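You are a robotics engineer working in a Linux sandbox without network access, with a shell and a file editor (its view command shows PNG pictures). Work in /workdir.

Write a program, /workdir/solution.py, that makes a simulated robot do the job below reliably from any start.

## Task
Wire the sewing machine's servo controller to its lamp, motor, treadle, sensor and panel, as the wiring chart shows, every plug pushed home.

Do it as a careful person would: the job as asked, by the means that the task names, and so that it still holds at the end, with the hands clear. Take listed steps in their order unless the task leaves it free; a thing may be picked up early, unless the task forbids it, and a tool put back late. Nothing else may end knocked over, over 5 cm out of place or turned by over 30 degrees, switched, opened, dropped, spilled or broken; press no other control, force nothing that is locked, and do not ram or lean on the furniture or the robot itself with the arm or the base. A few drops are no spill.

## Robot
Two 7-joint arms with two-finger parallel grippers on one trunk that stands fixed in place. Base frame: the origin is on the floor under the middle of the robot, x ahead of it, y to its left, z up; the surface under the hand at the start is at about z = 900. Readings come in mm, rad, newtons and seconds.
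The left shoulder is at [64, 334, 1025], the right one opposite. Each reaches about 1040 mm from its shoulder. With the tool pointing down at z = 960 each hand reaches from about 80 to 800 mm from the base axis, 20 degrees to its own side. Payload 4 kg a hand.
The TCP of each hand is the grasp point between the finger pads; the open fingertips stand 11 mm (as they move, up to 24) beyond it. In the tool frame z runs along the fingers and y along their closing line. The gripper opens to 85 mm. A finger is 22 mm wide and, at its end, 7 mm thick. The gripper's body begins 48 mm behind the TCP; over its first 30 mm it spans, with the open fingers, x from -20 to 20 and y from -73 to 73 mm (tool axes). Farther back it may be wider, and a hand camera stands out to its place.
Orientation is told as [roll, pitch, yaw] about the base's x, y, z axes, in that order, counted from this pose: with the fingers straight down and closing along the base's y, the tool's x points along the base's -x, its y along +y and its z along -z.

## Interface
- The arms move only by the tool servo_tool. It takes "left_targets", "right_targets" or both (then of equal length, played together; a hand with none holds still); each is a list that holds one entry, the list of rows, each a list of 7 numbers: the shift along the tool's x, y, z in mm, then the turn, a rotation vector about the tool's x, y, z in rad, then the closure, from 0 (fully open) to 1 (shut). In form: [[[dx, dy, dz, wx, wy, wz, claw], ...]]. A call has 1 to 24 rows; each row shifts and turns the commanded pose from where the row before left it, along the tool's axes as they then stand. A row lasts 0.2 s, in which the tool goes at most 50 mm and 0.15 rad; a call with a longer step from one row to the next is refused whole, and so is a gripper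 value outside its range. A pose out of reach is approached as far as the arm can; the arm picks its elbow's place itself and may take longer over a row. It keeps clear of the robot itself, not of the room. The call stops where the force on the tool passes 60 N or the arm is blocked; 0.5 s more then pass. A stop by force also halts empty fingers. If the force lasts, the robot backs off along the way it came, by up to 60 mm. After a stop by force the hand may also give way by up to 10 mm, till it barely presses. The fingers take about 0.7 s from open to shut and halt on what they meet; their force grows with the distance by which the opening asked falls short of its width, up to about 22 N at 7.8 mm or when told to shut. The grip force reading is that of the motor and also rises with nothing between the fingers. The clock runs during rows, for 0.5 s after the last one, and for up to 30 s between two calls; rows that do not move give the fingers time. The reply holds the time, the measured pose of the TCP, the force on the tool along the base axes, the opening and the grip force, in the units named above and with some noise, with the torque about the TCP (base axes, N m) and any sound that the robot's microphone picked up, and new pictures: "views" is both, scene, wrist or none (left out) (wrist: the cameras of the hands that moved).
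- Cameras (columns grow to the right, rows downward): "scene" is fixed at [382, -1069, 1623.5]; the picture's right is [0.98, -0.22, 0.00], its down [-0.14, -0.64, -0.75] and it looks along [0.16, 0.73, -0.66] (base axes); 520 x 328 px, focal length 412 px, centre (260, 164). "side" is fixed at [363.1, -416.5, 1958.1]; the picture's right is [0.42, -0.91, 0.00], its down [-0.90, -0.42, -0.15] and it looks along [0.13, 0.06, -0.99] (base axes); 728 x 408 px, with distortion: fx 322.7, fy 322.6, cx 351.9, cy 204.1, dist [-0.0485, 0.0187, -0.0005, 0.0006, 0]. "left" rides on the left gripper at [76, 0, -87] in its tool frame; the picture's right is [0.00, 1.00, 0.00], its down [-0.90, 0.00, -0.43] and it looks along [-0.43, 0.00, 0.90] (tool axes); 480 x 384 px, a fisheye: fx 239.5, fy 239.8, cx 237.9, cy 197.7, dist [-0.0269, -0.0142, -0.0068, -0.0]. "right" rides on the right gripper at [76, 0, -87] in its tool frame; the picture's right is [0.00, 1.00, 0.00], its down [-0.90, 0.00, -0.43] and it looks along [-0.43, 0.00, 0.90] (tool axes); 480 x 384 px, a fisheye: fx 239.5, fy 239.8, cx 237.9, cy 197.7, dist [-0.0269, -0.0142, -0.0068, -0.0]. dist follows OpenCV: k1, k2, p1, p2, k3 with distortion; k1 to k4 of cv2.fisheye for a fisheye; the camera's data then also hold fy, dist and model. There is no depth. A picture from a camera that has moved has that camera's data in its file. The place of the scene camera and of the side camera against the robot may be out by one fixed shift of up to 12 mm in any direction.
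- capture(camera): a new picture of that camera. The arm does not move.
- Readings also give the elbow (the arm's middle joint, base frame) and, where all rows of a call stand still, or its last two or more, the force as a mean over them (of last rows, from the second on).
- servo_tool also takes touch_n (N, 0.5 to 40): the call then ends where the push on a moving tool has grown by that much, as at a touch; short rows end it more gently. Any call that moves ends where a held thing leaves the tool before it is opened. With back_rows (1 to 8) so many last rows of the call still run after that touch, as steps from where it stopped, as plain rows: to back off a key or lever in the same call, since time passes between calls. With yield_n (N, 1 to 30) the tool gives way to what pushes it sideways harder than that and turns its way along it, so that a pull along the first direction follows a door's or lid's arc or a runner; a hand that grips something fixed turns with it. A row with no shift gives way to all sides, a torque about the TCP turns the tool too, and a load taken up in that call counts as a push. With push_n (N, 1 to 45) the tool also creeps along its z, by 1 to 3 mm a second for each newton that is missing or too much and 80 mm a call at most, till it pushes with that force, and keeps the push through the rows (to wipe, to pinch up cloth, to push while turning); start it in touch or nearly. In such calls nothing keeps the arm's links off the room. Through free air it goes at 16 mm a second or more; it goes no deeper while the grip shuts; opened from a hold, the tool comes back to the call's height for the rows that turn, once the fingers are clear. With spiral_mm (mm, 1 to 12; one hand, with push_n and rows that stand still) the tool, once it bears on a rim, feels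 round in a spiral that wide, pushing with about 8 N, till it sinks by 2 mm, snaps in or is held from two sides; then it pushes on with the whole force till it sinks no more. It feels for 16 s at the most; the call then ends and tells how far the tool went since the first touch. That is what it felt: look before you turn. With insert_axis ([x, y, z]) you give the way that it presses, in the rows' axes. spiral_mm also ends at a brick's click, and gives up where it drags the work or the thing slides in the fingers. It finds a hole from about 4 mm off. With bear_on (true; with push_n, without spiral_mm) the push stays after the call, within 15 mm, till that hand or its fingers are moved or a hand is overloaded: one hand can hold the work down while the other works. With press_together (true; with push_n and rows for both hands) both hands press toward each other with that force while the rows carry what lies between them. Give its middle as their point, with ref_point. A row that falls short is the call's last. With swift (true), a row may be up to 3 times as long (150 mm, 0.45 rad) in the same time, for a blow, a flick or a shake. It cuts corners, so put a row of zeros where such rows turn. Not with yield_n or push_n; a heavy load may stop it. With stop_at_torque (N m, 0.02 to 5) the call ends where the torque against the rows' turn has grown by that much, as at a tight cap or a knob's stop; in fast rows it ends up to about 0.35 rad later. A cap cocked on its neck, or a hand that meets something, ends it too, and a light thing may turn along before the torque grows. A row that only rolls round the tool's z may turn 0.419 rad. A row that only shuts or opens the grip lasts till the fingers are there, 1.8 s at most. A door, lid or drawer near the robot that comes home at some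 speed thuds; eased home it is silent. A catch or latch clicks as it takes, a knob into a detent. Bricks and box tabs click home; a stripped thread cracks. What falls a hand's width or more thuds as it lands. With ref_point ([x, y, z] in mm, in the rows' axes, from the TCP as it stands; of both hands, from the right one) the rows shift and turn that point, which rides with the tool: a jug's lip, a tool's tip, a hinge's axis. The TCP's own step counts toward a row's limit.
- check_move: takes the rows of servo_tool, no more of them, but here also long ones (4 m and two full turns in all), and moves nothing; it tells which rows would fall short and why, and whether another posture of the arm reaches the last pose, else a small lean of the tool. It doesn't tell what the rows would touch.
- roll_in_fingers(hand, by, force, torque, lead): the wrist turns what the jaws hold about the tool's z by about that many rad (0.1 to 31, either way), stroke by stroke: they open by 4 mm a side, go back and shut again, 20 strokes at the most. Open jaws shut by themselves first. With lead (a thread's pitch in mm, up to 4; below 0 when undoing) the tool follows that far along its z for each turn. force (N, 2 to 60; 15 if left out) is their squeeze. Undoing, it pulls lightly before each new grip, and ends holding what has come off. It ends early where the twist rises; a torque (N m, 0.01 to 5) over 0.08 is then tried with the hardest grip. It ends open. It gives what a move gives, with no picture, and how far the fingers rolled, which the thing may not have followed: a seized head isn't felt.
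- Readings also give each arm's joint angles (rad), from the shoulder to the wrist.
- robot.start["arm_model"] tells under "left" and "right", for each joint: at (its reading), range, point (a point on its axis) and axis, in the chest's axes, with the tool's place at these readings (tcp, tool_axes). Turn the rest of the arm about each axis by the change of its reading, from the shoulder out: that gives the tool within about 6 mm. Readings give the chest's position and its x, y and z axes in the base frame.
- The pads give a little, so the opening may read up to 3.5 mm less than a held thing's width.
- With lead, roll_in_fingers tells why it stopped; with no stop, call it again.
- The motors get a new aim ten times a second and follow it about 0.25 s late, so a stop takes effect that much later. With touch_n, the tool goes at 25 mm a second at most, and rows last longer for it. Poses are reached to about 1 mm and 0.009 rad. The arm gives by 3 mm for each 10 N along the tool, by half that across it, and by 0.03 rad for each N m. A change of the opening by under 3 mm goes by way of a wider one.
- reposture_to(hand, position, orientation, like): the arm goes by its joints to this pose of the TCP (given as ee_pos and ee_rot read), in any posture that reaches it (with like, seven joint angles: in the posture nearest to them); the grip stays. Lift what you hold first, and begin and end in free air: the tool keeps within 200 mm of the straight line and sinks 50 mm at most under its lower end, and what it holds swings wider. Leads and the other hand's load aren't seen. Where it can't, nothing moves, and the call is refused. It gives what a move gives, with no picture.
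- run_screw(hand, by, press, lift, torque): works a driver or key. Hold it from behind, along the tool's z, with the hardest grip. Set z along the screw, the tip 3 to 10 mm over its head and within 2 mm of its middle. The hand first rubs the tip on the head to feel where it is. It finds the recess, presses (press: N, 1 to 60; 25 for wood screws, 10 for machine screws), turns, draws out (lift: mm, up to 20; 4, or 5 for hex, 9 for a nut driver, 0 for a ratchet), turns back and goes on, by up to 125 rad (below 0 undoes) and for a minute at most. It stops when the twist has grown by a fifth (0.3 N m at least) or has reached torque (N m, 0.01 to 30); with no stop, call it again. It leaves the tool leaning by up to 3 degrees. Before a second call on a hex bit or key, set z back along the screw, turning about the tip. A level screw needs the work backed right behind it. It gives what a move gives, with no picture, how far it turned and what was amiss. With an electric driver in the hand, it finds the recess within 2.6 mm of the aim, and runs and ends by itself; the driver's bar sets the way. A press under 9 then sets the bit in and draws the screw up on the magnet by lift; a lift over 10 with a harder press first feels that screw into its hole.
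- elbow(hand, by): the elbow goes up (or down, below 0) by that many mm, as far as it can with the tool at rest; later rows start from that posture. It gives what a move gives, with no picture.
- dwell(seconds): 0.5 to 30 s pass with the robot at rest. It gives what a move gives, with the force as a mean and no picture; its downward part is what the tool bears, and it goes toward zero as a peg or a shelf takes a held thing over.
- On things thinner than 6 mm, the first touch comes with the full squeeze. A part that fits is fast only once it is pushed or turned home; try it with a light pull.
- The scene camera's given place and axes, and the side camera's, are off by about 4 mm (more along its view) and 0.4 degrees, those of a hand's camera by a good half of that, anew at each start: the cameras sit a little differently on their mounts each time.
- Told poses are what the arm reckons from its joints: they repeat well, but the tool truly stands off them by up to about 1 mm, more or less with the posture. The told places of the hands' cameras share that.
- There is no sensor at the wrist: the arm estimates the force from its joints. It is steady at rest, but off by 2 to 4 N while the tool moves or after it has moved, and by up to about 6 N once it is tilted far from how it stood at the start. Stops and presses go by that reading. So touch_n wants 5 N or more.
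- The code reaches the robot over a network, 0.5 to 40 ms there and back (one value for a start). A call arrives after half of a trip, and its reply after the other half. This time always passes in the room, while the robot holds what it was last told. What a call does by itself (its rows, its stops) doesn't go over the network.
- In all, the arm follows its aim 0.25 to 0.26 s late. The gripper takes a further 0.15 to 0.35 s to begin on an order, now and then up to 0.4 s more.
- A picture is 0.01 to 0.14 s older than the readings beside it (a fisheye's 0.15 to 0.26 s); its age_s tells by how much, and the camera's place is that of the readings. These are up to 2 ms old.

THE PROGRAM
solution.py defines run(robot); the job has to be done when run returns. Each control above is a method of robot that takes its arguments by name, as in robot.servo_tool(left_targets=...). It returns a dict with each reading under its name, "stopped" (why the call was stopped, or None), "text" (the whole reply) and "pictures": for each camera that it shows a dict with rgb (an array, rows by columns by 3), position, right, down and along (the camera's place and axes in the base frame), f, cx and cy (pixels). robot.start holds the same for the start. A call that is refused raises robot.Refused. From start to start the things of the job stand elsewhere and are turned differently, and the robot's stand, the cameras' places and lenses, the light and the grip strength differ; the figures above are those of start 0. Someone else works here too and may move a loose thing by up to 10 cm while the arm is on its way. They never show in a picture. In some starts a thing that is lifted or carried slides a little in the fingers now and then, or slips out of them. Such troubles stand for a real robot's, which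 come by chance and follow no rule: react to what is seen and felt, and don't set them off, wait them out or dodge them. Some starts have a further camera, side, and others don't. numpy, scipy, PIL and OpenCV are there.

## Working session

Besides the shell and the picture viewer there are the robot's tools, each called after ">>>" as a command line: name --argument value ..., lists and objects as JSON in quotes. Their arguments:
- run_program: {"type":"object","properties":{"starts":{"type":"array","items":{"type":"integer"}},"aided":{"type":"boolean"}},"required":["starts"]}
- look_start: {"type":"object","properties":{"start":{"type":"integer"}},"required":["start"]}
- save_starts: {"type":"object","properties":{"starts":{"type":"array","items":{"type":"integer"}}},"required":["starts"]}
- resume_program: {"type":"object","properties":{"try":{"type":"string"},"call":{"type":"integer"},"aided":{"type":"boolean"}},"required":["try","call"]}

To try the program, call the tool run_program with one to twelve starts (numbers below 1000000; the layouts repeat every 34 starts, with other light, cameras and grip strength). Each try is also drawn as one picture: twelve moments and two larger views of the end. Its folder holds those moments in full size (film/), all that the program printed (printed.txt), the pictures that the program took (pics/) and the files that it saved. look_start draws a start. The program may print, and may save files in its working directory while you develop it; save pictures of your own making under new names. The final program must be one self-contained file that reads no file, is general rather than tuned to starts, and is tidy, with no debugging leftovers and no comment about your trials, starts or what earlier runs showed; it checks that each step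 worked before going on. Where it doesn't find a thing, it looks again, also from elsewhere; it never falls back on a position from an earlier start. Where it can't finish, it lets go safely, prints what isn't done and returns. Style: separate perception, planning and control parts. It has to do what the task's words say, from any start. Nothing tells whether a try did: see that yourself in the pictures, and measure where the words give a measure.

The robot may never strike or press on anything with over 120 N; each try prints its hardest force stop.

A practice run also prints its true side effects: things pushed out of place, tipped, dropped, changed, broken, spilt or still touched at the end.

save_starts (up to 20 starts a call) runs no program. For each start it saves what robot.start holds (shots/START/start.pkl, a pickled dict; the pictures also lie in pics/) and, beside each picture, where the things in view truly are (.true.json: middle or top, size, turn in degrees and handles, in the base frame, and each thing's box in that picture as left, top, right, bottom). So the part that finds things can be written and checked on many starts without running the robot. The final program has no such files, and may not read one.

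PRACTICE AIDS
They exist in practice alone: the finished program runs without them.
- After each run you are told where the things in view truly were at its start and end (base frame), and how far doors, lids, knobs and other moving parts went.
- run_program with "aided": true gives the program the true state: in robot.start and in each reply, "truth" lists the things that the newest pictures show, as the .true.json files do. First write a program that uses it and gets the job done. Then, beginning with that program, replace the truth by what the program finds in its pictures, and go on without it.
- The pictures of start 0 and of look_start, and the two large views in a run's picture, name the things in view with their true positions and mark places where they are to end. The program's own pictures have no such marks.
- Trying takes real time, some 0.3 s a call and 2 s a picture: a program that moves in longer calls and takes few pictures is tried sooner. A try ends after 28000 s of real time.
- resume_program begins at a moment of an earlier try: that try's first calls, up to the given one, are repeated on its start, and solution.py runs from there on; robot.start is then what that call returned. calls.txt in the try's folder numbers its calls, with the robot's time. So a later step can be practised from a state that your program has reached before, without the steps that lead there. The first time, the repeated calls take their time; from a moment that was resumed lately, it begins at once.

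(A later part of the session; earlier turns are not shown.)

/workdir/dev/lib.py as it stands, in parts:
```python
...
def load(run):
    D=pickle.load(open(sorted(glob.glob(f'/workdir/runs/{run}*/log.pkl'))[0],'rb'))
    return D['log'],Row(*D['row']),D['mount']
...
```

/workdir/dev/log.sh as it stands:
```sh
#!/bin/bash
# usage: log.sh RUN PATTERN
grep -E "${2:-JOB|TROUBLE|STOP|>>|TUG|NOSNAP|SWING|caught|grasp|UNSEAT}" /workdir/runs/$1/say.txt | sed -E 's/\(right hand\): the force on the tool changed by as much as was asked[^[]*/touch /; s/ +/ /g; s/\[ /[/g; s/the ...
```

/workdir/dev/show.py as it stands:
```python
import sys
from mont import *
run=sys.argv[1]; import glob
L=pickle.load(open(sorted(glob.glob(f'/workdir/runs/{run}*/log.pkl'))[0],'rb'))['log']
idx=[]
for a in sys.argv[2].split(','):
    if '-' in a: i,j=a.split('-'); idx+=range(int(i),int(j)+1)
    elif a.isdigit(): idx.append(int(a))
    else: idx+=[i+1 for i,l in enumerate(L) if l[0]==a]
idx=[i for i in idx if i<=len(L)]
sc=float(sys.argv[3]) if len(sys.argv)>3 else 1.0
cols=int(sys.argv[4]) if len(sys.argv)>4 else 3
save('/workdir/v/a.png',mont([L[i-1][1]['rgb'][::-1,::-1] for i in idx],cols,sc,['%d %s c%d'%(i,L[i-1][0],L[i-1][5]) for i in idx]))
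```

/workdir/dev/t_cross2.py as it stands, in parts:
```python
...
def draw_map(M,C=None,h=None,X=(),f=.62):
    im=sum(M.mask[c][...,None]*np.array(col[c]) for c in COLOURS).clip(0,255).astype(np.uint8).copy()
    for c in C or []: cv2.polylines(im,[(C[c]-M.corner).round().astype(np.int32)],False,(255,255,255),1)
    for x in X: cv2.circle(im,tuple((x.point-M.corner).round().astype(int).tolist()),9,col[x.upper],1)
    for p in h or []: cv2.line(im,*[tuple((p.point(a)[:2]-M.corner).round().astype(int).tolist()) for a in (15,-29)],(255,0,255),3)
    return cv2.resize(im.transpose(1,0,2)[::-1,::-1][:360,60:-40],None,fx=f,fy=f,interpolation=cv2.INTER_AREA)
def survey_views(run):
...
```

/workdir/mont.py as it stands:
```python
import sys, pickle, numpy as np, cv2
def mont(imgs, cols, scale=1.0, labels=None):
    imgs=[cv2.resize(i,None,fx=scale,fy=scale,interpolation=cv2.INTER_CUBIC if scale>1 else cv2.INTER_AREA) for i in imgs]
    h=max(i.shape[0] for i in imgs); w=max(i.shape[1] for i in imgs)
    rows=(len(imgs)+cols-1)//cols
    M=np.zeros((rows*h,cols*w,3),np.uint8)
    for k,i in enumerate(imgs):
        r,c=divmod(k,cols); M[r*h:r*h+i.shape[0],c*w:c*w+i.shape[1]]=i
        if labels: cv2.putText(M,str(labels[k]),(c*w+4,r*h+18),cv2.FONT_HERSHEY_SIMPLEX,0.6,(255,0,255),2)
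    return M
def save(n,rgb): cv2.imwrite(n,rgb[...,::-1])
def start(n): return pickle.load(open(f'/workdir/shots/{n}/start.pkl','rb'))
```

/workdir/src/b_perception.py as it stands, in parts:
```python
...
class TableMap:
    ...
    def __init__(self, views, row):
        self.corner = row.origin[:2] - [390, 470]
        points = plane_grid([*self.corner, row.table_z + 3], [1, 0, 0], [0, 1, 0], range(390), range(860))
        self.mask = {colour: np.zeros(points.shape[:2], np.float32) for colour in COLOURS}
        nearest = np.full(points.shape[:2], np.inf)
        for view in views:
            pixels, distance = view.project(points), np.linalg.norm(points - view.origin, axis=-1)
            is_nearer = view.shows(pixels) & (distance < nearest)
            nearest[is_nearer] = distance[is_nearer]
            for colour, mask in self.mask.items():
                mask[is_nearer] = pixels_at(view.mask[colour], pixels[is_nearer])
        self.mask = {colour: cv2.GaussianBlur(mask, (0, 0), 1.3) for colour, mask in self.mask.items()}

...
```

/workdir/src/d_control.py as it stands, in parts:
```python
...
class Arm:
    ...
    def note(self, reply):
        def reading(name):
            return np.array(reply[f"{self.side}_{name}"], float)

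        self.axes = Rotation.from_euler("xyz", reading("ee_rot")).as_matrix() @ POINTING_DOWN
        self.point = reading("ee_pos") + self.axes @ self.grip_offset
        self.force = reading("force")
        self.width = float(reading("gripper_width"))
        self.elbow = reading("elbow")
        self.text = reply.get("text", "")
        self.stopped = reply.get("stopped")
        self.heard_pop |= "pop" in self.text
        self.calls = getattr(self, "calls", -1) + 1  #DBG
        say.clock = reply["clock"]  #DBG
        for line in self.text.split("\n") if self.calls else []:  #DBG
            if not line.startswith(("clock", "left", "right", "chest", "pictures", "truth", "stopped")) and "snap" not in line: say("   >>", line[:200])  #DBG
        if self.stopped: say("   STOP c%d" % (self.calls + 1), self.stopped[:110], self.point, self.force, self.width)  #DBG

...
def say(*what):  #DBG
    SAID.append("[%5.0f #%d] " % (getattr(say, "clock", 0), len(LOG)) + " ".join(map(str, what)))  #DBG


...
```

View /workdir/v/a.png

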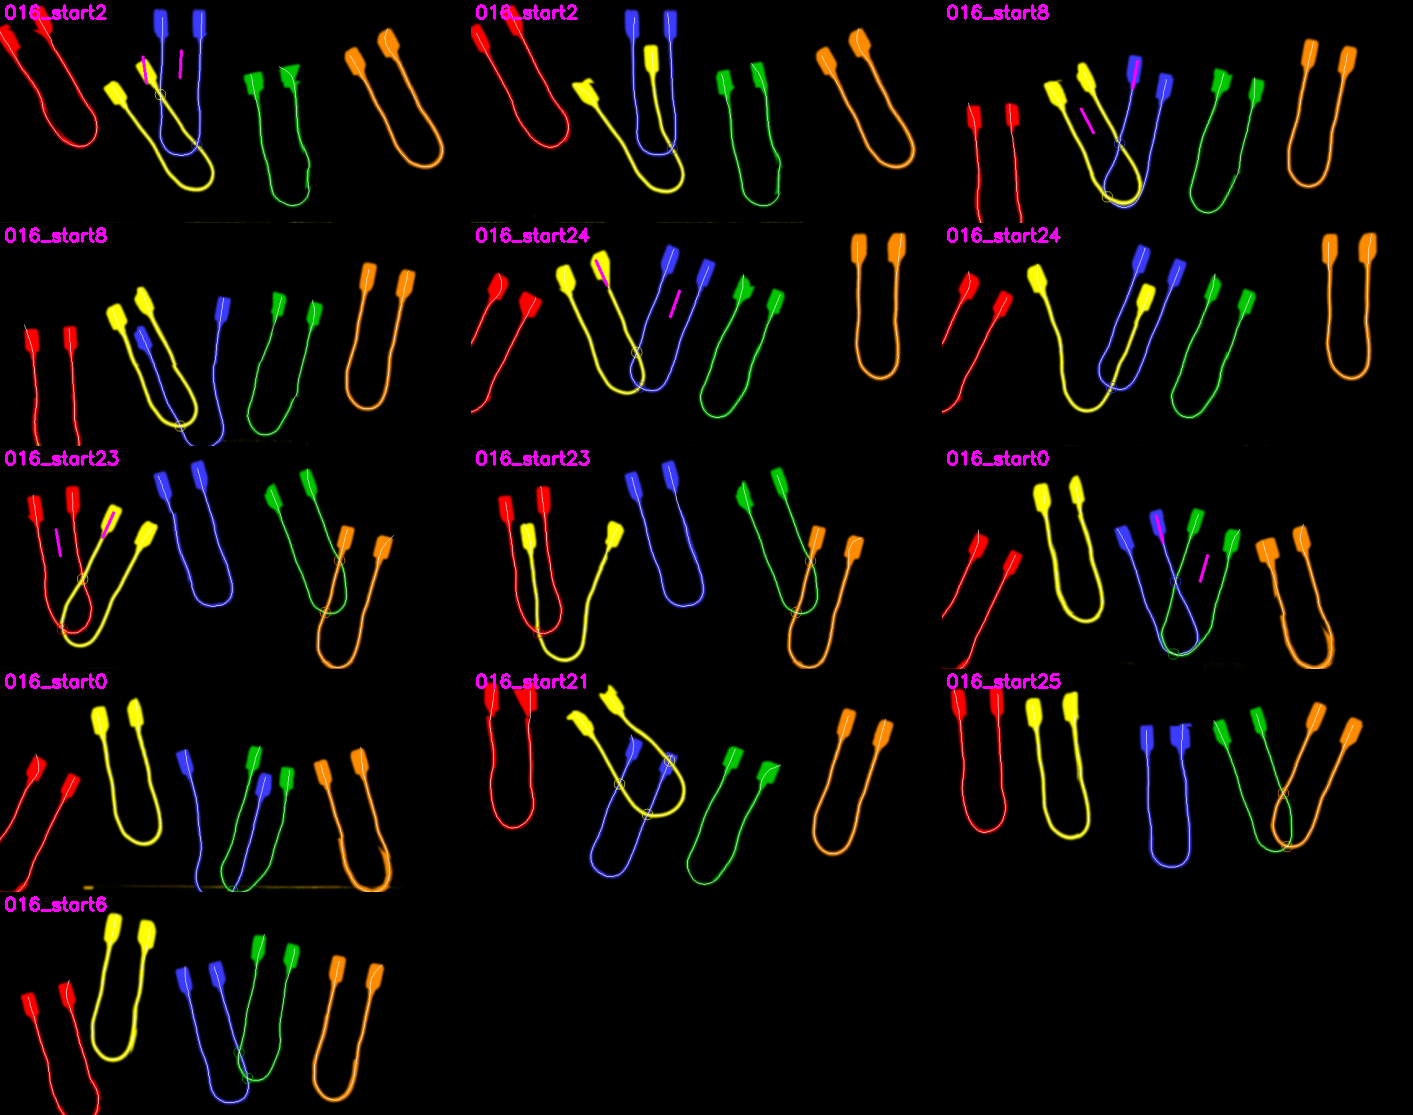

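```bash
cd /workdir && sed -i 's/self.corner = row.origin\[:2\] - \[390, 470\]/self.corner = row.origin[:2] - [440, 470]/; s/range(390), range(860))/range(440), range(860))/' src/b_perception.py && sed -i 's/\[:360,60:-40\]/[:400,40:-40]/; s/f=.62/f=.58/' dev/t_cross2.py && python build.py && cp -r src src_v4
```

```text
1658 lines
```

>>> run_program --starts '[36,76,58,91,34,89,83,35]'

```text
start 36: the program ran to its end; ended at 610 s after 491 calls; force stops 0; side effects: none; picture: runs/017_start36/film.png
truly, at the start (base frame, mm): yellow lead middle [409.0, -220.0, 903.0]; yellow plug middle [492.0, -128.0, 908.0], turned -56.0 degrees; yellow plug middle [526.0, -176.0, 908.0], turned -59.0 degrees; red lead middle [483.0, -38.0, 903.0]; red plug middle [576.0, 45.0, 908.0], turned -62.0 degrees; red plug middle [603.0, -8.0, 908.0], turned -62.0 degrees; green lead middle [395.0, -399.0, 903.0]; green plug middle [510.0, -346.0, 908.0], turned -79.0 degrees; green plug middle [521.0, -404.0, 908.0], turned -79.0 degrees; orange lead middle [450.0, -596.0, 903.0]; orange plug middle [543.0, -510.0, 908.0], turned -61.0 degrees; orange plug middle [572.0, -563.0, 908.0], turned -61.0 degrees; blue lead middle [478.0, -229.0, 904.0]; blue plug middle [599.0, -200.0, 908.0], turned -90.0 degrees; blue plug middle [599.0, -260.0, 908.0], turned -90.0 degrees; cone of thread middle [100.0, -620.0, 908.0], turned -90.0 degrees
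truly, at the end (base frame, mm): yellow lead middle [522.0, -85.0, 927.0]; yellow plug middle [627.0, 32.0, 949.0], turned -90.0 degrees; yellow plug middle [628.0, -178.0, 948.0], turned -90.0 degrees; red lead middle [519.0, -124.0, 924.0]; red plug middle [627.0, -77.0, 948.0], turned -90.0 degrees; red plug middle [627.0, -222.0, 948.0], turned -91.0 degrees; green lead middle [518.0, -367.0, 923.0]; green plug middle [629.0, -268.0, 948.0], turned -89.0 degrees; green plug middle [629.0, -442.0, 948.0], turned -91.0 degrees; orange lead middle [520.0, -417.0, 926.0]; orange plug middle [630.0, -313.0, 948.0], turned -90.0 degrees; orange plug middle [630.0, -522.0, 948.0], turned -90.0 degrees; blue lead middle [526.0, -481.0, 927.0]; blue plug middle [627.0, -358.0, 948.0], turned -90.0 degrees; blue plug middle [627.0, -607.0, 948.0], turned -91.0 degrees
All plugs are home.

start 76: the program ran to its end; ended at 668 s after 549 calls; force stops 0; side effects: none; picture: runs/017_start76/film.png
truly, at the start (base frame, mm): yellow lead middle [344.0, -252.0, 904.0]; yellow plug middle [441.0, -176.0, 908.0], turned -67.0 degrees; yellow plug middle [464.0, -222.0, 908.0], turned -64.0 degrees; red lead middle [286.0, -79.0, 903.0]; red plug middle [405.0, -42.0, 908.0], turned -87.0 degrees; red plug middle [408.0, -102.0, 908.0], turned -87.0 degrees; green lead middle [334.0, -434.0, 903.0]; green plug middle [460.0, -437.0, 908.0], turned -105.0 degrees; green plug middle [445.0, -495.0, 908.0], turned -105.0 degrees; orange lead middle [376.0, -585.0, 903.0]; orange plug middle [502.0, -578.0, 908.0], turned -101.0 degrees; orange plug middle [491.0, -637.0, 908.0], turned -101.0 degrees; blue lead middle [345.0, -294.0, 904.0]; blue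 plug middle [477.0, -300.0, 908.0], turned -99.0 degrees; blue plug middle [449.0, -345.0, 908.0], turned -102.0 degrees
truly, at the end (base frame, mm): yellow lead middle [470.0, -124.0, 925.0]; yellow plug middle [577.0, -18.0, 948.0], turned -89.0 degrees; yellow plug middle [577.0, -228.0, 948.0], turned -90.0 degrees; red lead middle [463.0, -200.0, 926.0]; red plug middle [577.0, -128.0, 949.0], turned -90.0 degrees; red plug middle [577.0, -273.0, 948.0], turned -90.0 degrees; green lead middle [466.0, -407.0, 925.0]; green plug middle [579.0, -318.0, 948.0], turned -90.0 degrees; green plug middle [579.0, -493.0, 948.0], turned -90.0 degrees; orange lead middle [470.0, -466.0, 925.0]; orange plug middle [580.0, -363.0, 948.0], turned -90.0 degrees; orange plug middle [579.0, -572.0, 948.0], turned -90.0 degrees; blue lead middle [476.0, -532.0, 927.0]; blue plug middle [577.0, -408.0, 948.0], turned -90.0 degrees; blue plug middle [577.0, -658.0, 948.0], turned -91.0 degrees
All plugs are home.

start 58: the program ran to its end; ended at 599 s after 473 calls; force stops 0; side effects: none; picture: runs/017_start58/film.png
truly, at the start (base frame, mm): yellow lead middle [448.0, -165.0, 904.0]; yellow plug middle [549.0, -90.0, 908.0], turned -68.0 degrees; yellow plug middle [571.0, -147.0, 908.0], turned -67.0 degrees; red lead middle [416.0, 47.0, 903.0]; red plug middle [537.0, 17.0, 908.0], turned -118.0 degrees; red plug middle [509.0, -36.0, 908.0], turned -118.0 degrees; green lead middle [411.0, -360.0, 903.0]; green plug middle [536.0, -375.0, 908.0], turned -111.0 degrees; green plug middle [515.0, -432.0, 908.0], turned -111.0 degrees; orange lead middle [477.0, -595.0, 903.0]; orange plug middle [599.0, -562.0, 908.0], turned -89.0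 degrees; orange plug middle [601.0, -622.0, 908.0], turned -89.0 degrees; blue lead middle [456.0, -246.0, 904.0]; blue plug middle [580.0, -260.0, 908.0], turned -111.0 degrees; blue plug middle [559.0, -316.0, 908.0], turned -111.0 degrees; cone of thread middle [100.0, -620.0, 908.0], turned -90.0 degrees
truly, at the end (base frame, mm): yellow lead middle [521.0, -81.0, 926.0]; yellow plug middle [628.0, 32.0, 948.0], turned -90.0 degrees; yellow plug middle [628.0, -178.0, 948.0], turned -90.0 degrees; red lead middle [520.0, -130.0, 926.0]; red plug middle [627.0, -77.0, 948.0], turned -90.0 degrees; red plug middle [627.0, -222.0, 948.0], turned -91.0 degrees; green lead middle [538.0, -379.0, 930.0]; green plug middle [629.0, -268.0, 948.0], turned -89.0 degrees; green plug middle [629.0, -443.0, 948.0], turned -90.0 degrees; orange lead middle [520.0, -420.0, 924.0]; orange plug middle [630.0, -313.0, 948.0], turned -90.0 degrees; orange plug middle [630.0, -523.0, 948.0], turned -90.0 degrees; blue lead middle [527.0, -476.0, 927.0]; blue plug middle [627.0, -358.0, 948.0], turned -90.0 degrees; blue plug middle [627.0, -608.0, 948.0], turned -91.0 degrees
All plugs are home.

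start 91: the program ran to its end; ended at 670 s after 553 calls; force stops 0; side effects: none; picture: runs/017_start91/film.png
truly, at the start (base frame, mm): yellow lead middle [352.0, -90.0, 904.0]; yellow plug middle [474.0, -115.0, 908.0], turned -114.0 degrees; yellow plug middle [449.0, -169.0, 908.0], turned -115.0 degrees; red lead middle [377.0, -43.0, 904.0]; red plug middle [489.0, 4.0, 908.0], turned -82.0 degrees; red plug middle [503.0, -55.0, 908.0], turned -86.0 degrees; green lead middle [406.0, -451.0, 903.0]; green plug middle [511.0, -381.0, 908.0], turned -70.0 degrees; green plug middle [532.0, -437.0, 908.0], turned -70.0 degrees; orange lead middle [319.0, -494.0, 904.0]; orange plug middle [446.0, -496.0, 908.0], turned -104.0 degrees; orange plug middle [431.0, -554.0, 908.0], turned -104.0 degrees; blue lead middle [418.0, -266.0, 903.0]; blue plug middle [526.0, -203.0, 908.0], turned -74.0 degrees; blue plug middle [543.0, -261.0, 908.0], turned -74.0 degrees
truly, at the end (base frame, mm): yellow lead middle [470.0, -72.0, 925.0]; yellow plug middle [578.0, 33.0, 948.0], turned -90.0 degrees; yellow plug middle [578.0, -177.0, 948.0], turned -90.0 degrees; red lead middle [463.0, -148.0, 925.0]; red plug middle [577.0, -78.0, 948.0], turned -89.0 degrees; red plug middle [577.0, -222.0, 948.0], turned -91.0 degrees; green lead middle [482.0, -383.0, 927.0]; green plug middle [579.0, -268.0, 948.0], turned -90.0 degrees; green plug middle [579.0, -443.0, 948.0], turned -90.0 degrees; orange lead middle [474.0, -427.0, 924.0]; orange plug middle [580.0, -313.0, 948.0], turned -89.0 degrees; orange plug middle [580.0, -522.0, 948.0], turned -90.0 degrees; blue lead middle [480.0, -470.0, 923.0]; blue plug middle [577.0, -358.0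, 948.0], turned -90.0 degrees; blue plug middle [577.0, -607.0, 948.0], turned -91.0 degrees
All plugs are home.

start 34: the program ran to its end; ended at 645 s after 528 calls; force stops 0; side effects: none; picture: runs/017_start34/film.png
truly, at the start (base frame, mm): yellow lead middle [444.0, -254.0, 903.0]; yellow plug middle [555.0, -198.0, 908.0], turned -78.0 degrees; yellow plug middle [568.0, -257.0, 908.0], turned -78.0 degrees; red lead middle [357.0, -71.0, 903.0]; red plug middle [479.0, -97.0, 908.0], turned -116.0 degrees; red plug middle [452.0, -151.0, 908.0], turned -116.0 degrees; green lead middle [387.0, -442.0, 904.0]; green plug middle [520.0, -447.0, 908.0], turned -107.0 degrees; green plug middle [489.0, -504.0, 908.0], turned -99.0 degrees; orange lead middle [366.0, -624.0, 903.0]; orange plug middle [476.0, -560.0, 908.0], turned -73.0 degrees; orange plug middle [493.0, -617.0, 908.0], turned -73.0 degrees; blue lead middle [389.0, -401.0, 904.0]; blue plug middle [492.0, -336.0, 908.0], turned -72.0 degrees; blue plug middle [516.0, -388.0, 908.0], turned -74.0 degrees
truly, at the end (base frame, mm): yellow lead middle [520.0, -174.0, 926.0]; yellow plug middle [628.0, -68.0, 948.0], turned -90.0 degrees; yellow plug middle [628.0, -277.0, 948.0], turned -90.0 degrees; red lead middle [513.0, -248.0, 924.0]; red plug middle [627.0, -177.0, 948.0], turned -91.0 degrees; red plug middle [627.0, -323.0, 948.0], turned -90.0 degrees; green lead middle [537.0, -481.0, 930.0]; green plug middle [629.0, -368.0, 948.0], turned -89.0 degrees; green plug middle [629.0, -543.0, 948.0], turned -90.0 degrees; orange lead middle [520.0, -519.0, 924.0]; orange plug middle [630.0, -412.0, 948.0], turned -90.0 degrees; orange plug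 middle [630.0, -623.0, 948.0], turned -90.0 degrees; blue lead middle [527.0, -576.0, 927.0]; blue plug middle [627.0, -458.0, 948.0], turned -90.0 degrees; blue plug middle [627.0, -708.0, 948.0], turned -90.0 degrees
All plugs are home.

start 89: the program ran to its end; ended at 550 s after 435 calls; force stops 0; side effects: none; picture: runs/017_start89/film.png
truly, at the start (base frame, mm): yellow lead middle [476.0, -217.0, 910.0]; yellow plug middle [553.0, -120.0, 908.0], turned -55.0 degrees; yellow plug middle [588.0, -169.0, 908.0], turned -55.0 degrees; red lead middle [472.0, -4.0, 903.0]; red plug middle [592.0, 27.0, 908.0], turned -90.0 degrees; red plug middle [592.0, -33.0, 908.0], turned -90.0 degrees; green lead middle [376.0, -339.0, 903.0]; green plug middle [501.0, -358.0, 908.0], turned -113.0 degrees; green plug middle [478.0, -414.0, 908.0], turned -113.0 degrees; orange lead middle [428.0, -536.0, 903.0]; orange plug middle [555.0, -542.0, 908.0], turned -107.0 degrees; orange plug middle [537.0, -600.0, 908.0], turned -107.0 degrees; blue lead middle [390.0, -182.0, 903.0]; blue plug middle [514.0, -201.0, 908.0], turned -112.0 degrees; blue plug middle [491.0, -256.0, 908.0], turned -112.0 degrees; cone of thread middle [100.0, -620.0, 908.0], turned -90.0 degrees
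truly, at the end (base frame, mm): yellow lead middle [520.0, -76.0, 931.0]; yellow plug middle [628.0, 32.0, 948.0], turned -90.0 degrees; yellow plug middle [628.0, -177.0, 948.0], turned -90.0 degrees; red lead middle [513.0, -146.0, 925.0]; red plug middle [627.0, -77.0, 948.0], turned -90.0 degrees; red plug middle [627.0, -222.0, 948.0], turned -91.0 degrees; green lead middle [516.0, -357.0, 924.0]; green plug middle [629.0, -268.0, 948.0], turned -90.0 degrees; green plug middle [629.0, -443.0, 948.0], turned -90.0 degrees; orange lead middle [520.0, -417.0, 925.0]; orange plug middle [630.0, -313.0, 948.0], turned -90.0 degrees; orange plug middle [630.0, -522.0, 948.0], turned -90.0 degrees; blue lead middle [526.0, -482.0, 927.0]; blue plug middle [627.0, -358.0, 948.0], turned -90.0 degrees; blue plug middle [627.0, -607.0, 948.0], turned -91.0 degrees
All plugs are home.

start 83: the program ran to its end; ended at 748 s after 607 calls; force stops 1, the hardest at 60 N; side effects: none; picture: runs/017_start83/film.png
truly, at the start (base frame, mm): yellow lead middle [422.0, -170.0, 905.0]; yellow plug middle [540.0, -134.0, 908.0], turned -87.0 degrees; yellow plug middle [543.0, -194.0, 908.0], turned -87.0 degrees; red lead middle [300.0, -108.0, 903.0]; red plug middle [423.0, -86.0, 908.0], turned -94.0 degrees; red plug middle [418.0, -146.0, 908.0], turned -94.0 degrees; green lead middle [334.0, -342.0, 904.0]; green plug middle [459.0, -374.0, 908.0], turned -113.0 degrees; green plug middle [428.0, -421.0, 908.0], turned -119.0 degrees; orange lead middle [414.0, -633.0, 903.0]; orange plug middle [525.0, -572.0, 908.0], turned -75.0 degrees; orange plug middle [541.0, -630.0, 908.0], turned -75.0 degrees; blue lead middle [413.0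, -335.0, 904.0]; blue plug middle [513.0, -251.0, 908.0], turned -64.0 degrees; blue plug middle [529.0, -311.0, 908.0], turned -60.0 degrees; cone of thread middle [50.0, -620.0, 908.0], turned -90.0 degrees
truly, at the end (base frame, mm): yellow lead middle [470.0, -72.0, 925.0]; yellow plug middle [577.0, 32.0, 948.0], turned -90.0 degrees; yellow plug middle [578.0, -177.0, 948.0], turned -91.0 degrees; red lead middle [463.0, -149.0, 926.0]; red plug middle [577.0, -77.0, 948.0], turned -90.0 degrees; red plug middle [577.0, -222.0, 948.0], turned -90.0 degrees; green lead middle [465.0, -355.0, 925.0]; green plug middle [579.0, -268.0, 948.0], turned -89.0 degrees; green plug middle [579.0, -443.0, 948.0], turned -91.0 degrees; orange lead middle [470.0, -420.0, 924.0]; orange plug middle [580.0, -313.0, 948.0], turned -90.0 degrees; orange plug middle [580.0, -523.0, 948.0], turned -90.0 degrees; blue lead middle [489.0, -466.0, 927.0]; blue plug middle [577.0, -358.0, 948.0], turned -89.0 degrees; blue plug middle [577.0, -608.0, 948.0], turned -91.0 degrees
All plugs are home.

start 35: the program ran to its end; ended at 598 s after 488 calls; force stops 0; side effects: none; picture: runs/017_start35/film.png
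truly, at the start (base frame, mm): yellow lead middle [446.0, -119.0, 903.0]; yellow plug middle [574.0, -119.0, 908.0], turned -112.0 degrees; yellow plug middle [552.0, -175.0, 908.0], turned -112.0 degrees; red lead middle [353.0, -45.0, 903.0]; red plug middle [476.0, -23.0, 908.0], turned -94.0 degrees; red plug middle [471.0, -83.0, 908.0], turned -94.0 degrees; green lead middle [452.0, -411.0, 904.0]; green plug middle [561.0, -354.0, 908.0], turned -72.0 degrees; green plug middle [579.0, -412.0, 908.0], turned -72.0 degrees; orange lead middle [348.0, -420.0, 903.0]; orange plug middle [475.0, -408.0, 908.0], turned -98.0 degrees; orange plug middle [466.0, -467.0, 908.0], turned -98.0 degrees; blue lead middle [440.0, -266.0, 903.0]; blue plug middle [560.0, -232.0, 908.0], turned -88.0 degrees; blue plug middle [561.0, -292.0, 908.0], turned -88.0 degrees
truly, at the end (base frame, mm): yellow lead middle [520.0, -79.0, 928.0]; yellow plug middle [628.0, 32.0, 948.0], turned -90.0 degrees; yellow plug middle [627.0, -178.0, 948.0], turned -90.0 degrees; red lead middle [513.0, -147.0, 923.0]; red plug middle [627.0, -77.0, 947.0], turned -90.0 degrees; red plug middle [627.0, -222.0, 948.0], turned -91.0 degrees; green lead middle [516.0, -348.0, 925.0]; green plug middle [629.0, -268.0, 948.0], turned -90.0 degrees; green plug middle [629.0, -443.0, 948.0], turned -90.0 degrees; orange lead middle [521.0, -423.0, 924.0]; orange plug middle [630.0, -313.0, 948.0], turned -90.0 degrees; orange plug middle [630.0, -523.0, 948.0], turned -90.0 degrees; blue lead middle [526.0, -480.0, 928.0]; blue plug middle [627.0, -358.0, 949.0], turned -90.0 degrees; blue plug middle [627.0, -607.0, 948.0], turned -91.0 degrees
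All plugs are home.
```

```bash
cd /workdir && export PYTHONPATH=/workdir/dev:$PYTHONPATH && python dev/brief.py 700 017_start{36,76,58,91,34,89,83,35}; dev/log.sh 017_start83 "TANGLE|JOB|TROUBLE|STOP|>>|TUG|NOSNAP|SWING|caught|grasp|UNSEAT|press"; grep -h -E "press|SWING" runs/017_*/say.txt | cut -c1-80 | head -40
```

```text
== 017_start36 | #32 gD | #39 g3 | #46 o4 | #53 oD | #60 bD | #68 b5 | #76 r2 | #83 rD | #90 y1 | #98 yD OUT(3)@110
== 017_start76 | #32 gD | #39 g3 | #46 y1 | #53 yD | #60 o4 | #67 oD | #74 bD | #82 b5 | #89 r2 nosnap SLIPPED@96 | #97 rD | #104 r2 TUG | #109 r2
== 017_start58 | #32 gD | #39 g3 | #46 o4 | #53 oD | #60 bD | #68 b5 | #75 r2 | #82 rD | #89 yD | #97 y1
== 017_start91 | #36 gD | #43 g3 | #50 o4 | #57 oD | #65 bD touch@68 | #69 bD | #77 b5 | #85 r2 | #92 rD | #99 y1 | #107 yD OUT(3)@118
== 017_start34 | #33 gD | #41 g3 | #48 oD | #55 bD | #62 b5 | #70 o4 gone | #75 y1 | #82 r2 | #89 rD | #96 yD | #104 o4 TUG | #110 o4 OUT(panel)@126
== 017_start89 | #21 gD | #28 g3 | #35 y1 | #42 r2 nosnap | #50 rD | #57 yD | #64 o4 | #71 oD | #78 bD | #85 b5 nosnap
== 017_start83 | #35 bD | #42 b5 | #49 yD | #56 y1 | #63 r2 TUG | #68 rD | #76 r2 | #83 gD | #91 g3 | #98 o4 | #106 oD touch@109 pop OUT(gone panel)@118 | #119 oD TUG | #125 bD | #132 oD
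== 017_start35 | #19 gD | #26 g3 | #33 oD | #40 o4 | #48 bD | #56 b5 | #64 y1 | #71 r2 | #78 rD | #85 yD touch@88 | #89 yD touch@92 | #93 yD OUT(lamp)@100 OUT(motor)@101
[86 #21] TANGLE 10 ['g/b+1.0', 'g/b-1.0', 'g/b+1.0', 'b/g+1.0', 'y/r-1.0'] {('yellow', 'red')} green
[97 #24] grasp 2919 entry [-3. -0. 4.1] grip [-3. -0. 4.1] skew 0.0 exit [] merit 6.0
[159 #34] TANGLE 10 ['b/g+1.0', 'y/r+1.0'] {('yellow', 'red'), ('blue', 'green')} None
[168 #35] JOB blue panel [64.4 -43.7] 29
[179 #38] grasp 5413 entry [-3. -0. 0.8] grip [-3. -0. 0.8] skew 0.0 exit [] merit 6.0
[219 #42] JOB blue port 5 [99.7 -3.1] 56
[228 #45] grasp 2334 entry [-3. -0. 0.9] grip [-3. -0. 0.9] skew 0.0 exit [] merit 6.0
[261 #49] JOB yellow lamp [54.2 133. ] 2
[269 #52] grasp 5258 entry [-3. 0. 0.8] grip [-3. 0. 0.8] skew 0.0 exit [] merit 6.0
[304 #56] JOB yellow port 1 [49.4 76.2] -22
[312 #59] grasp 2440 entry [-3. -0. 0.9] grip [-3. -0. 0.9] skew 0.0 exit [] merit 6.0
[343 #63] JOB red port 2 [167.3 147.4] 3
[350 #66] TUG 4516 entry [-65. -0. 1.3] grip [-65. -0. 1.3] skew 0.0 exit [72] merit -1.5
[357 #66] TROUBLE the red plug has to be dragged into the open
[366 #68] JOB red motor [167.4 180.2] -4
[372 #71] grasp 2850 entry [-39. -0. 3.4] grip [-3. -0. 3.5] skew 0.0 exit [62] merit 3.6
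[409 #76] JOB red port 2 [162.4 83.4] -58
[415 #79] grasp 1311 entry [-3. 0. 0.7] grip [-3. 0. 0.7] skew 0.0 exit [] merit 6.0
[445 #83] JOB green treadle [151.6 -166. ] -31
[453 #86] grasp 1026 entry [-27. -0. 4.1] grip [-3. -0. 4.] skew 0.0 exit [48] merit 4.0
[492 #91] JOB green port 3 [104. -65.5] 31
[499 #94] grasp 1871 entry [-3. -0. 0.9] grip [-3. -0. 0.9] skew 0.0 exit [] merit 6.0
[527 #98] JOB orange port 4 [71.6 -304. ] 15
[538 #101] grasp 6036 entry [-3. 3.9 16. ] grip [-3. -0. 3.5] skew 0.0 sweeps exit [] merit 3.3
[578 #106] JOB orange sensor [43.4 -345.5] -61
[587 #109] grasp 3523 entry [-3.5 -30.5 16.2] grip [-13. 0. 3.5] skew 0.3 sweeps exit [47] merit -1.6
[594 #109] STOP c463 stopped in row 7 touch [536.4 -611.6 923.6] [-2.1 -0.7 0.6] 0.0
[594 #109] TROUBLE stopped in row 7 touch 
[598 #109] >> heard: pop
[618 #118] UNSEATED gone panel
[620 #119] JOB orange sensor [43.1 -344.4] -60
[630 #122] TUG 2922 entry [-40.4 -20. 15.3] grip [-41. -0.1 1.3] skew 0.0 sweeps exit [76] merit -4.2
[641 #123] >> stops so far: 1, the hardest at 60 N
[641 #123] STOP c509 stopped in row 1 (right hand): the force on the tool passed its limit at 60 N (the readings are from after the [533.8 -578. 912.1
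[641 #123] TROUBLE the orange plug has to be dragged into the open
[644 #123] >> stops so far: 1, the hardest at 60 N
[646 #124] >> stops so far: 1, the hardest at 60 N
[648 #124] >> stops so far: 1, the hardest at 60 N
[650 #124] >> stops so far: 1, the hardest at 60 N
[652 #124] >> stops so far: 1, the hardest at 60 N
[653 #124] >> stops so far: 1, the hardest at 60 N
[653 #125] JOB blue panel [64. -306.9] -1
[655 #125] >> stops so far: 1, the hardest at 60 N
[656 #125] >> stops so far: 1, the hardest at 60 N
[658 #125] >> stops so far: 1, the hardest at 60 N
[659 #126] >> stops so far: 1, the hardest at 60 N
[661 #127] >> stops so far: 1, the hardest at 60 N
[661 #128] grasp 2721 entry [-3. 0. 0.7] grip [-3. 0. 0.7] skew 0.0 exit [] merit 6.0
[662 #128] >> stops so far: 1, the hardest at 60 N
[664 #128] >> stops so far: 1, the hardest at 60 N
[665 #128] >> stops so far: 1, the hardest at 60 N
[667 #128] >> stops so far: 1, the hardest at 60 N
[670 #128] >> stops so far: 1, the hardest at 60 N
[672 #129] >> stops so far: 1, the hardest at 60 N
[674 #129] >> stops so far: 1, the hardest at 60 N
[675 #130] >> stops so far: 1, the hardest at 60 N
[676 #130] >> stops so far: 1, the hardest at 60 N
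[677 #130] >> stops so far: 1, the hardest at 60 N
[678 #130] >> stops so far: 1, the hardest at 60 N
[679 #130] >> stops so far: 1, the hardest at 60 N
[680 #130] >> stops so far: 1, the hardest at 60 N
[681 #130] >> stops so far: 1, the hardest at 60 N
[682 #130] >> stops so far: 1, the hardest at 60 N
[684 #130] >> stops so far: 1, the hardest at 60 N
[685 #130] >> stops so far: 1, the hardest at 60 N
[686 #131] >> stops so far: 1, the hardest at 60 N
[688 #131] >> stops so far: 1, the hardest at 60 N
[688 #132] JOB orange sensor [99.8 -347.4] -68
[689 #132] >> stops so far: 1, the hardest at 60 N
[691 #133] >> stops so far: 1, the hardest at 60 N
[692 #134] >> stops so far: 1, the hardest at 60 N
[693 #134] >> stops so far: 1, the hardest at 60 N
[693 #135] grasp 1828 entry [-3. 0. 1.] grip [-3. 0. 1.] skew 0.0 exit [] merit 6.0
[695 #135] >> stops so far: 1, the hardest at 60 N
[697 #135] >> stops so far: 1, the hardest at 60 N
[698 #135] >> stops so far: 1, the hardest at 60 N
[700 #135] >> stops so far: 1, the hardest at 60 N
[703 #135] >> stops so far: 1, the hardest at 60 N
[704 #136] >> stops so far: 1, the hardest at 60 N
[707 #136] >> stops so far: 1, the hardest at 60 N
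[709 #136] >> stops so far: 1, the hardest at 60 N
[711 #136] >> stops so far: 1, the hardest at 60 N
[712 #137] >> stops so far: 1, the hardest at 60 N
[713 #137] >> stops so far: 1, the hardest at 60 N
[714 #137] >> stops so far: 1, the hardest at 60 N
[715 #137] >> stops so far: 1, the hardest at 60 N
[716 #137] >> stops so far: 1, the hardest at 60 N
[717 #137] >> stops so far: 1, the hardest at 60 N
[718 #137] >> stops so far: 1, the hardest at 60 N
[720 #137] >> stops so far: 1, the hardest at 60 N
[721 #137] >> stops so far: 1, the hardest at 60 N
[723 #137] >> stops so far: 1, the hardest at 60 N
[724 #137] >> stops so far: 1, the hardest at 60 N
[725 #138] >> stops so far: 1, the hardest at 60 N
[726 #138] >> stops so far: 1, the hardest at 60 N
[727 #138] >> stops so far: 1, the hardest at 60 N
[728 #138] >> stops so far: 1, the hardest at 60 N
[730 #138] >> stops so far: 1, the hardest at 60 N
[731 #139] >> stops so far: 1, the hardest at 60 N
[732 #140] >> stops so far: 1, the hardest at 60 N
[734 #141] >> stops so far: 1, the hardest at 60 N
[735 #142] >> stops so far: 1, the hardest at 60 N
[736 #143] >> stops so far: 1, the hardest at 60 N
[738 #144] >> stops so far: 1, the hardest at 60 N
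[739 #145] >> stops so far: 1, the hardest at 60 N
[740 #146] >> stops so far: 1, the hardest at 60 N
[742 #147] >> stops so far: 1, the hardest at 60 N
[744 #148] >> stops so far: 1, the hardest at 60 N
[744 #148] >> stops so far: 1, the hardest at 60 N
[745 #148] >> stops so far: 1, the hardest at 60 N
[746 #148] >> stops so far: 1, the hardest at 60 N
[748 #148] >> stops so far: 1, the hardest at 60 N
[   28 #2] SWING 0.13198515443819153
[  630 #126] press 5.7 [-4.5  1.1  1.2] 
[  631 #126] press 8.4 [-7.2  0.8  1.2] 
[  632 #126] press 13.6 [-12.4   2.6   2.3] 
[  632 #126] press 19.7 [-18.5   4.8   3.2] 
[  568 #109] press 4.8 [-7.   0.7  2.7] 
[  568 #109] press 9.3 [-11.5  -2.    3.8] 
[  569 #109] press 13.0 [-15.2  -3.2   4.3] 
[  570 #109] press 18.1 [-20.3  -4.5   5.2] 
[  583 #110] press 4.7 [-4.5 -3.8  5.5] 
[  583 #110] press 7.6 [-7.4 -4.4  6.7] 
[  584 #110] press 12.2 [-12.   -5.    7.4] 
[  585 #110] press 17.3 [-17.1  -6.4   8. ] 
[  596 #115] press 4.3 [-4.6  4.4 -0.9] 
[  597 #115] press 8.4 [-8.7  3.3  0.7] 
[  597 #115] press 13.1 [-13.4   3.2   2.2] 
[  598 #115] press 17.9 [-18.2   2.9   2.6] 
[  616 #108] SWING 0.07843478865313776
[  654 #123] press 6.4 [-7.3  4.8  2.5] 
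[  655 #123] press 8.0 [-8.9  4.3  3.8] 
[  656 #123] press 9.8 [-10.7   4.8   4. ] 
[  657 #123] press 14.0 [-14.9   4.8   5.3] 
[  657 #123] press 19.8 [-20.7   4.5   6.8] 
```

```bash
cd /workdir && export PYTHONPATH=/workdir/dev:$PYTHONPATH && sed -i 's/"truth", "stopped"))/"truth", "stopped", "stops so far"))/' src/d_control.py && grep -v "stops so far" runs/017_start83/say.txt | awk -F'#' '{split($2,a,"]"); if (a[1]>=106 && a[1]<=124) print}' | grep -v -E "seat|moved" | cut -c1-330; python dev/show.py 017_start83 106-109,119-124 0.75 4; sed -n '460,466p;505,511p' runs/017_start83/calls.txt | cut -c1-260
```

```text
[  578 #106] JOB orange sensor [  43.4 -345.5] -61
[  587 #109] hover [  42.7 -345.9  -39.1] [  0.4   0.  -60.6] 1.0 [0.97, 0.93, 1.0]
[  587 #109] grasp 3523 entry [ -3.5 -30.5  16.2] grip [-13.    0.    3.5] skew 0.3 sweeps exit [47] merit -1.6
[  594 #109]    STOP c463 stopped in row 7 (right hand): the force on the tool changed by as much as was asked; the commanded pose now l [ 536.4 -611.6  923.6] [-2.1 -0.7  0.6] 0.0
[  594 #109] TROUBLE the right arm: stopped in row 7 (right hand): the force on the tool changed by as much as was asked; the commanded pose now lies on the row's line, as far along as the tool got
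[  598 #109]    >> heard: pop
[  618 #118] UNSEATED gone panel
[  620 #119] JOB orange sensor [  43.1 -344.4] -60
[  630 #122] hover [  41.9 -346.8  -39.6] [  0.4  -0.4 -60.4] 1.0 [0.98, 0.94, 0.99]
[  630 #122] TUG 2922 entry [-40.4 -20.   15.3] grip [-41.   -0.1   1.3] skew 0.0 sweeps exit [76] merit -4.2
[  641 #123]    STOP c509 stopped in row 1 (right hand): the force on the tool passed its limit at 60 N (the readings are from after the [ 533.8 -578.   912.1] [-0.8  0.5  0.1] 7.9
[  641 #123] shut 7.9 [-0.8  0.5  0.1] [1.  2.4 3.3]
[  641 #123] TROUBLE the orange plug has to be dragged into the open
460 588.7 s servo_tool
461 590.7 s servo_tool
462 592.1 s servo_tool
463 594.1 s servo_tool
464 596.0 s servo_tool
465 598.1 s servo_tool
466 599.3 s servo_tool
505 636.8 s servo_tool
506 638.7 s servo_tool
507 640.0 s servo_tool
508 640.0 s capture
509 641.3 s servo_tool
510 644.2 s servo_tool
511 644.2 s capture
```

View /workdir/v/a.png

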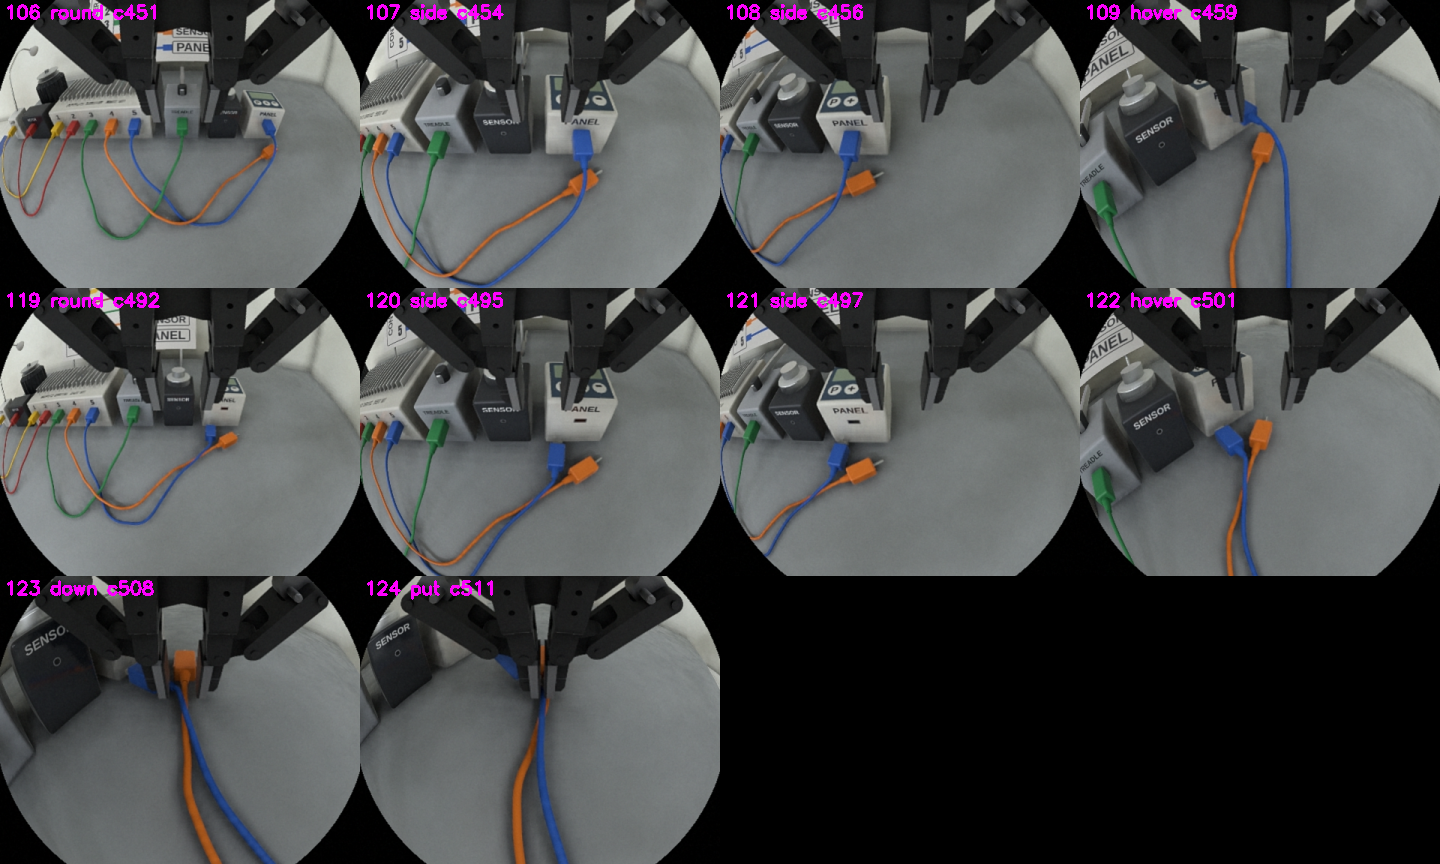

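```bash
cd /workdir && export PYTHONPATH=/workdir/dev:$PYTHONPATH && cat > dev/span.sh <<'E'
#!/bin/bash
# usage: span.sh RUN FROM TO
grep -v "stops so far" /workdir/runs/$1/say.txt | awk -F'#' -v a0=$2 -v b0=$3 '{split($2,a,"]"); if (a[1]+0>=a0 && a[1]+0<=b0) print}' | grep -v -E "${4:-seat|moved}" | sed -E 's/\(right hand\): the force on the tool changed by as much as was asked[^[]*/touch /; s/ +/ /g; s/\[ /[/g; s/the right arm: //' | cut -c1-200
E
chmod +x dev/span.sh; dev/span.sh 017_start76 89 97; echo; dev/span.sh 017_start89 46 49;  dev/span.sh 017_start89 89 92; echo; dev/span.sh 017_start35 85 97; echo; dev/span.sh 017_start91 65 72; echo;  dev/span.sh 017_start34 70 74; dev/span.sh 017_start34 104 113
```

```text
[500 #89] JOB red port 2 [185.4 216.1] 4
[507 #92] hover [186.3 215.5 -39.2] [-0.1 0.3 3.4] 0.96 [0.9, 1.0, 1.0]
[507 #92] grasp 3919 entry [-27. -0. 3.4] grip [-3. -0. 3.5] skew 0.0 exit [48] merit 4.0
[515 #93] shut 18.6 [-1.4 0.4 -0.7] [0.1 0.2 0.4]
[520 #94] grip 18.6 [0.8 -0.4 -0.9] [0.1 -1.1 0.2] 0.98
[536 #95] grip 18.6 [0.8 0.1 -0.5] [-0.1 -1.2 -0.2] 1.0
[536 #95] socket [0. 0.7 -0.6] 0.98
[540 #95] ready [-2.7 0.1 -0.1]
[542 #95] STOP c430 stopped in row 2 (right hand): the held thing left the tool; the commanded pose is now the measured one [569.2 -272. 952. ] [1. 1. -1.5] 0.0
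[542 #95] push 4.6/1 5.0/-0 [0.1 0.1 -0.1] [-5. -0. 0.1] NOSNAP
[545 #96] grip 0.0 [-4.8 1. -7. ] [0.2 15.1 -0.7] 0.18
[545 #96] TROUBLE the red plug has slipped
[552 #97] JOB red motor [182.7 271.3] 73

[230 #46] grip 18.9 [0. 0.2 -0.1] [-0.5 -1. -0.1] 0.94
[241 #47] grip 18.9 [-0.2 0. 0.1] [0. 0.5 0.4] 0.89
[241 #47] socket [0. 0.2 0.1] 0.97
[242 #47] ready [-2.6 -0.3 -0.1]
[243 #47] push 9.5/12 [-12.2 -1.1 3.1] [-9.5 -0.6 -0.1] NOSNAP
[247 #48] grip 18.9 [0.5 -0.1 0. ] [0.3 0.2 -0.2] 0.95
[247 #48] socket [0. 0.5 0.1] 0.97
[249 #48] ready [-3.1 0.4 -0.3]
[253 #48] push 6.4/6 2.0/9* 1.0/10 0.8/17 [-16.6 -1.8 2.5] [-0.8 0.9 -0.9] 
[496 #89] grip 19.2 [0.2 -0.3 -0.5] [0.3 1.8 1.1] 0.81
[504 #90] grip 19.2 [-0. 0.2 -0.1] [-0.2 -0.4 -0.8] 0.92
[504 #90] socket [-0. -0.3 0.4] 0.98
[506 #90] ready [-3.1 -0.4 -0.1]
[508 #90] push 9.2/9 9.0/22 [-21.8 0. 3.6] [-9. -0.3 -1.1] NOSNAP
[511 #91] grip 18.9 [0. 0. -0.2] [0. -0. 0.1] 0.9
[511 #91] socket [0. 0.2 0.3] 0.98
[514 #91] ready [-3. -0.3 0.1]
[519 #91] push 7.1/6 4.4/12 1.2/9* 0.7/13 0.7/19 [-18.6 -0.2 1.6] [-0.7 0.5 -1.6] 

[464 #85] JOB yellow lamp [29.2 165.6] 5
[471 #88] hover [29.9 165.6 -39. ] [0.3 -0.1 5.6] 1.0 [1.0, 1.0, 1.0]
[471 #88] grasp 5257 entry [-15. 0. 3.5] grip [-3. 0. 3.5] skew 0.0 exit [32, 43] merit 3.0
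[477 #88] STOP c379 stopped in row 3 touch [607.3 -103.1 913.6] [-1.7 0.4 2.8] 26.8
[477 #88] TROUBLE stopped in row 3 touch 
[483 #89] JOB yellow lamp [29. 164.9] 4
[489 #92] hover [29.7 166. -39. ] [-0. -0.2 5.1] 1.0 [0.97, 1.0, 1.0]
[489 #92] grasp 5652 entry [-15. -0. 3.6] grip [-3. -0. 3.5] skew 0.0 exit [14, 43] merit 4.5
[495 #92] STOP c394 stopped in row 3 touch [606.9 -102.5 912.4] [-2.3 -0.6 3.9] 26.5
[495 #92] TROUBLE stopped in row 3 touch 
[500 #93] JOB yellow lamp [29.7 165.7] 4
[506 #96] hover [30.1 165.9 -39.3] [-0.4 0. 5.1] 1.0 [0.99, 1.0, 1.0]
[506 #96] grasp 5558 entry [-13. -0. 0.7] grip [-13. -0. 0.7] skew 0.0 exit [12, 33] merit 4.0
[512 #96] shut 18.7 [0. 0.7 4.3] [0.5 -0.4 0.3]
[518 #97] grip 18.7 [1.1 0. -0.5] [-0. -1.5 -0.5] 1.0

[341 #65] JOB blue panel [50.9 8. ] 14
[348 #68] hover [50.4 8. -39.3] [0.4 -0.1 16.3] 0.83 [0.97, 0.99, 0.83]
[348 #68] grasp 8498 entry [-3. 8.1 15.9] grip [-3. 0. 3.5] skew 0.0 sweeps exit [38] merit 3.2
[358 #68] STOP c295 stopped in row 3 touch [540. -256. 916.6] [-6. 4.1 1.2] 26.5
[358 #68] TROUBLE stopped in row 3 touch 
[366 #69] JOB blue panel [52.3 9.9] 15
[374 #72] hover [52.1 10.9 -39.8] [0.1 0.1 16.4] 1.0 [1.0, 1.0, 1.0]
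[374 #72] grasp 8293 entry [-27. 0. 4.] grip [-3. 0. 4.] skew 0.0 exit [24] merit 4.0

[353 #70] JOB orange port 4 [160.3 -164.6] 60
[361 #73] hover [160.2 -166.4 -39.4] [-0.1 0.1 60.6] 0.94 []
[361 #73] TROUBLE the orange plug is not where it was
[534 #104] JOB orange port 4 [158.6 -165.1] 59
[545 #107] hover [159.1 -166.3 -38.7] [-1.5 -8.2 62.2] 0.73 [0.76, 0.84]
[545 #107] TUG 2950 entry [-50.6 19.5 19.1] grip [-52.2 -0.2 7.6] skew 0.0 sweeps exit [88] merit -4.5
[556 #108] shut 3.2 [0.3 0.6 -0.4] [0.1 0.3 0.4]
[556 #108] TROUBLE the orange plug has to be dragged into the open
[568 #110] JOB orange port 4 [198.7 -126.1] 76
[575 #113] hover [200.7 -126.9 -39.7] [-0.3 -0.1 75.5] 1.0 [1.0, 0.99, 1.0]
[575 #113] grasp 1157 entry [-3. -0. 1.1] grip [-3. -0. 1.1] skew -0.3 exit [] merit 4.2
[582 #113] shut 19.2 [1.4 -0.7 2. ] [-0.3 -0.4 0.7]
```

```bash
cd /workdir && export PYTHONPATH=/workdir/dev:$PYTHONPATH && cat > dev/multi.py <<'E'
import sys,glob
from mont import *
ims=[];lab=[]
for a in sys.argv[3:]:
    run,idx=a.split(':'); L=pickle.load(open(sorted(glob.glob(f'/workdir/runs/{run}*/log.pkl'))[0],'rb'))['log']
    for b in idx.split(','):
        r=b.split('-')
        for i in range(int(r[0]),int(r[-1])+1): ims.append(L[i-1][1]['rgb'][::-1,::-1]); lab.append(f'{run[9:]} {i} {L[i-1][0]}')
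save('/workdir/v/a.png',mont(ims,int(sys.argv[2]),float(sys.argv[1]),lab))
E
python dev/multi.py 0.75 4 017_start35:85,87,88,97 017_start91:65-68 017_start34:70-73,104-107
```

```text
(no output)
```

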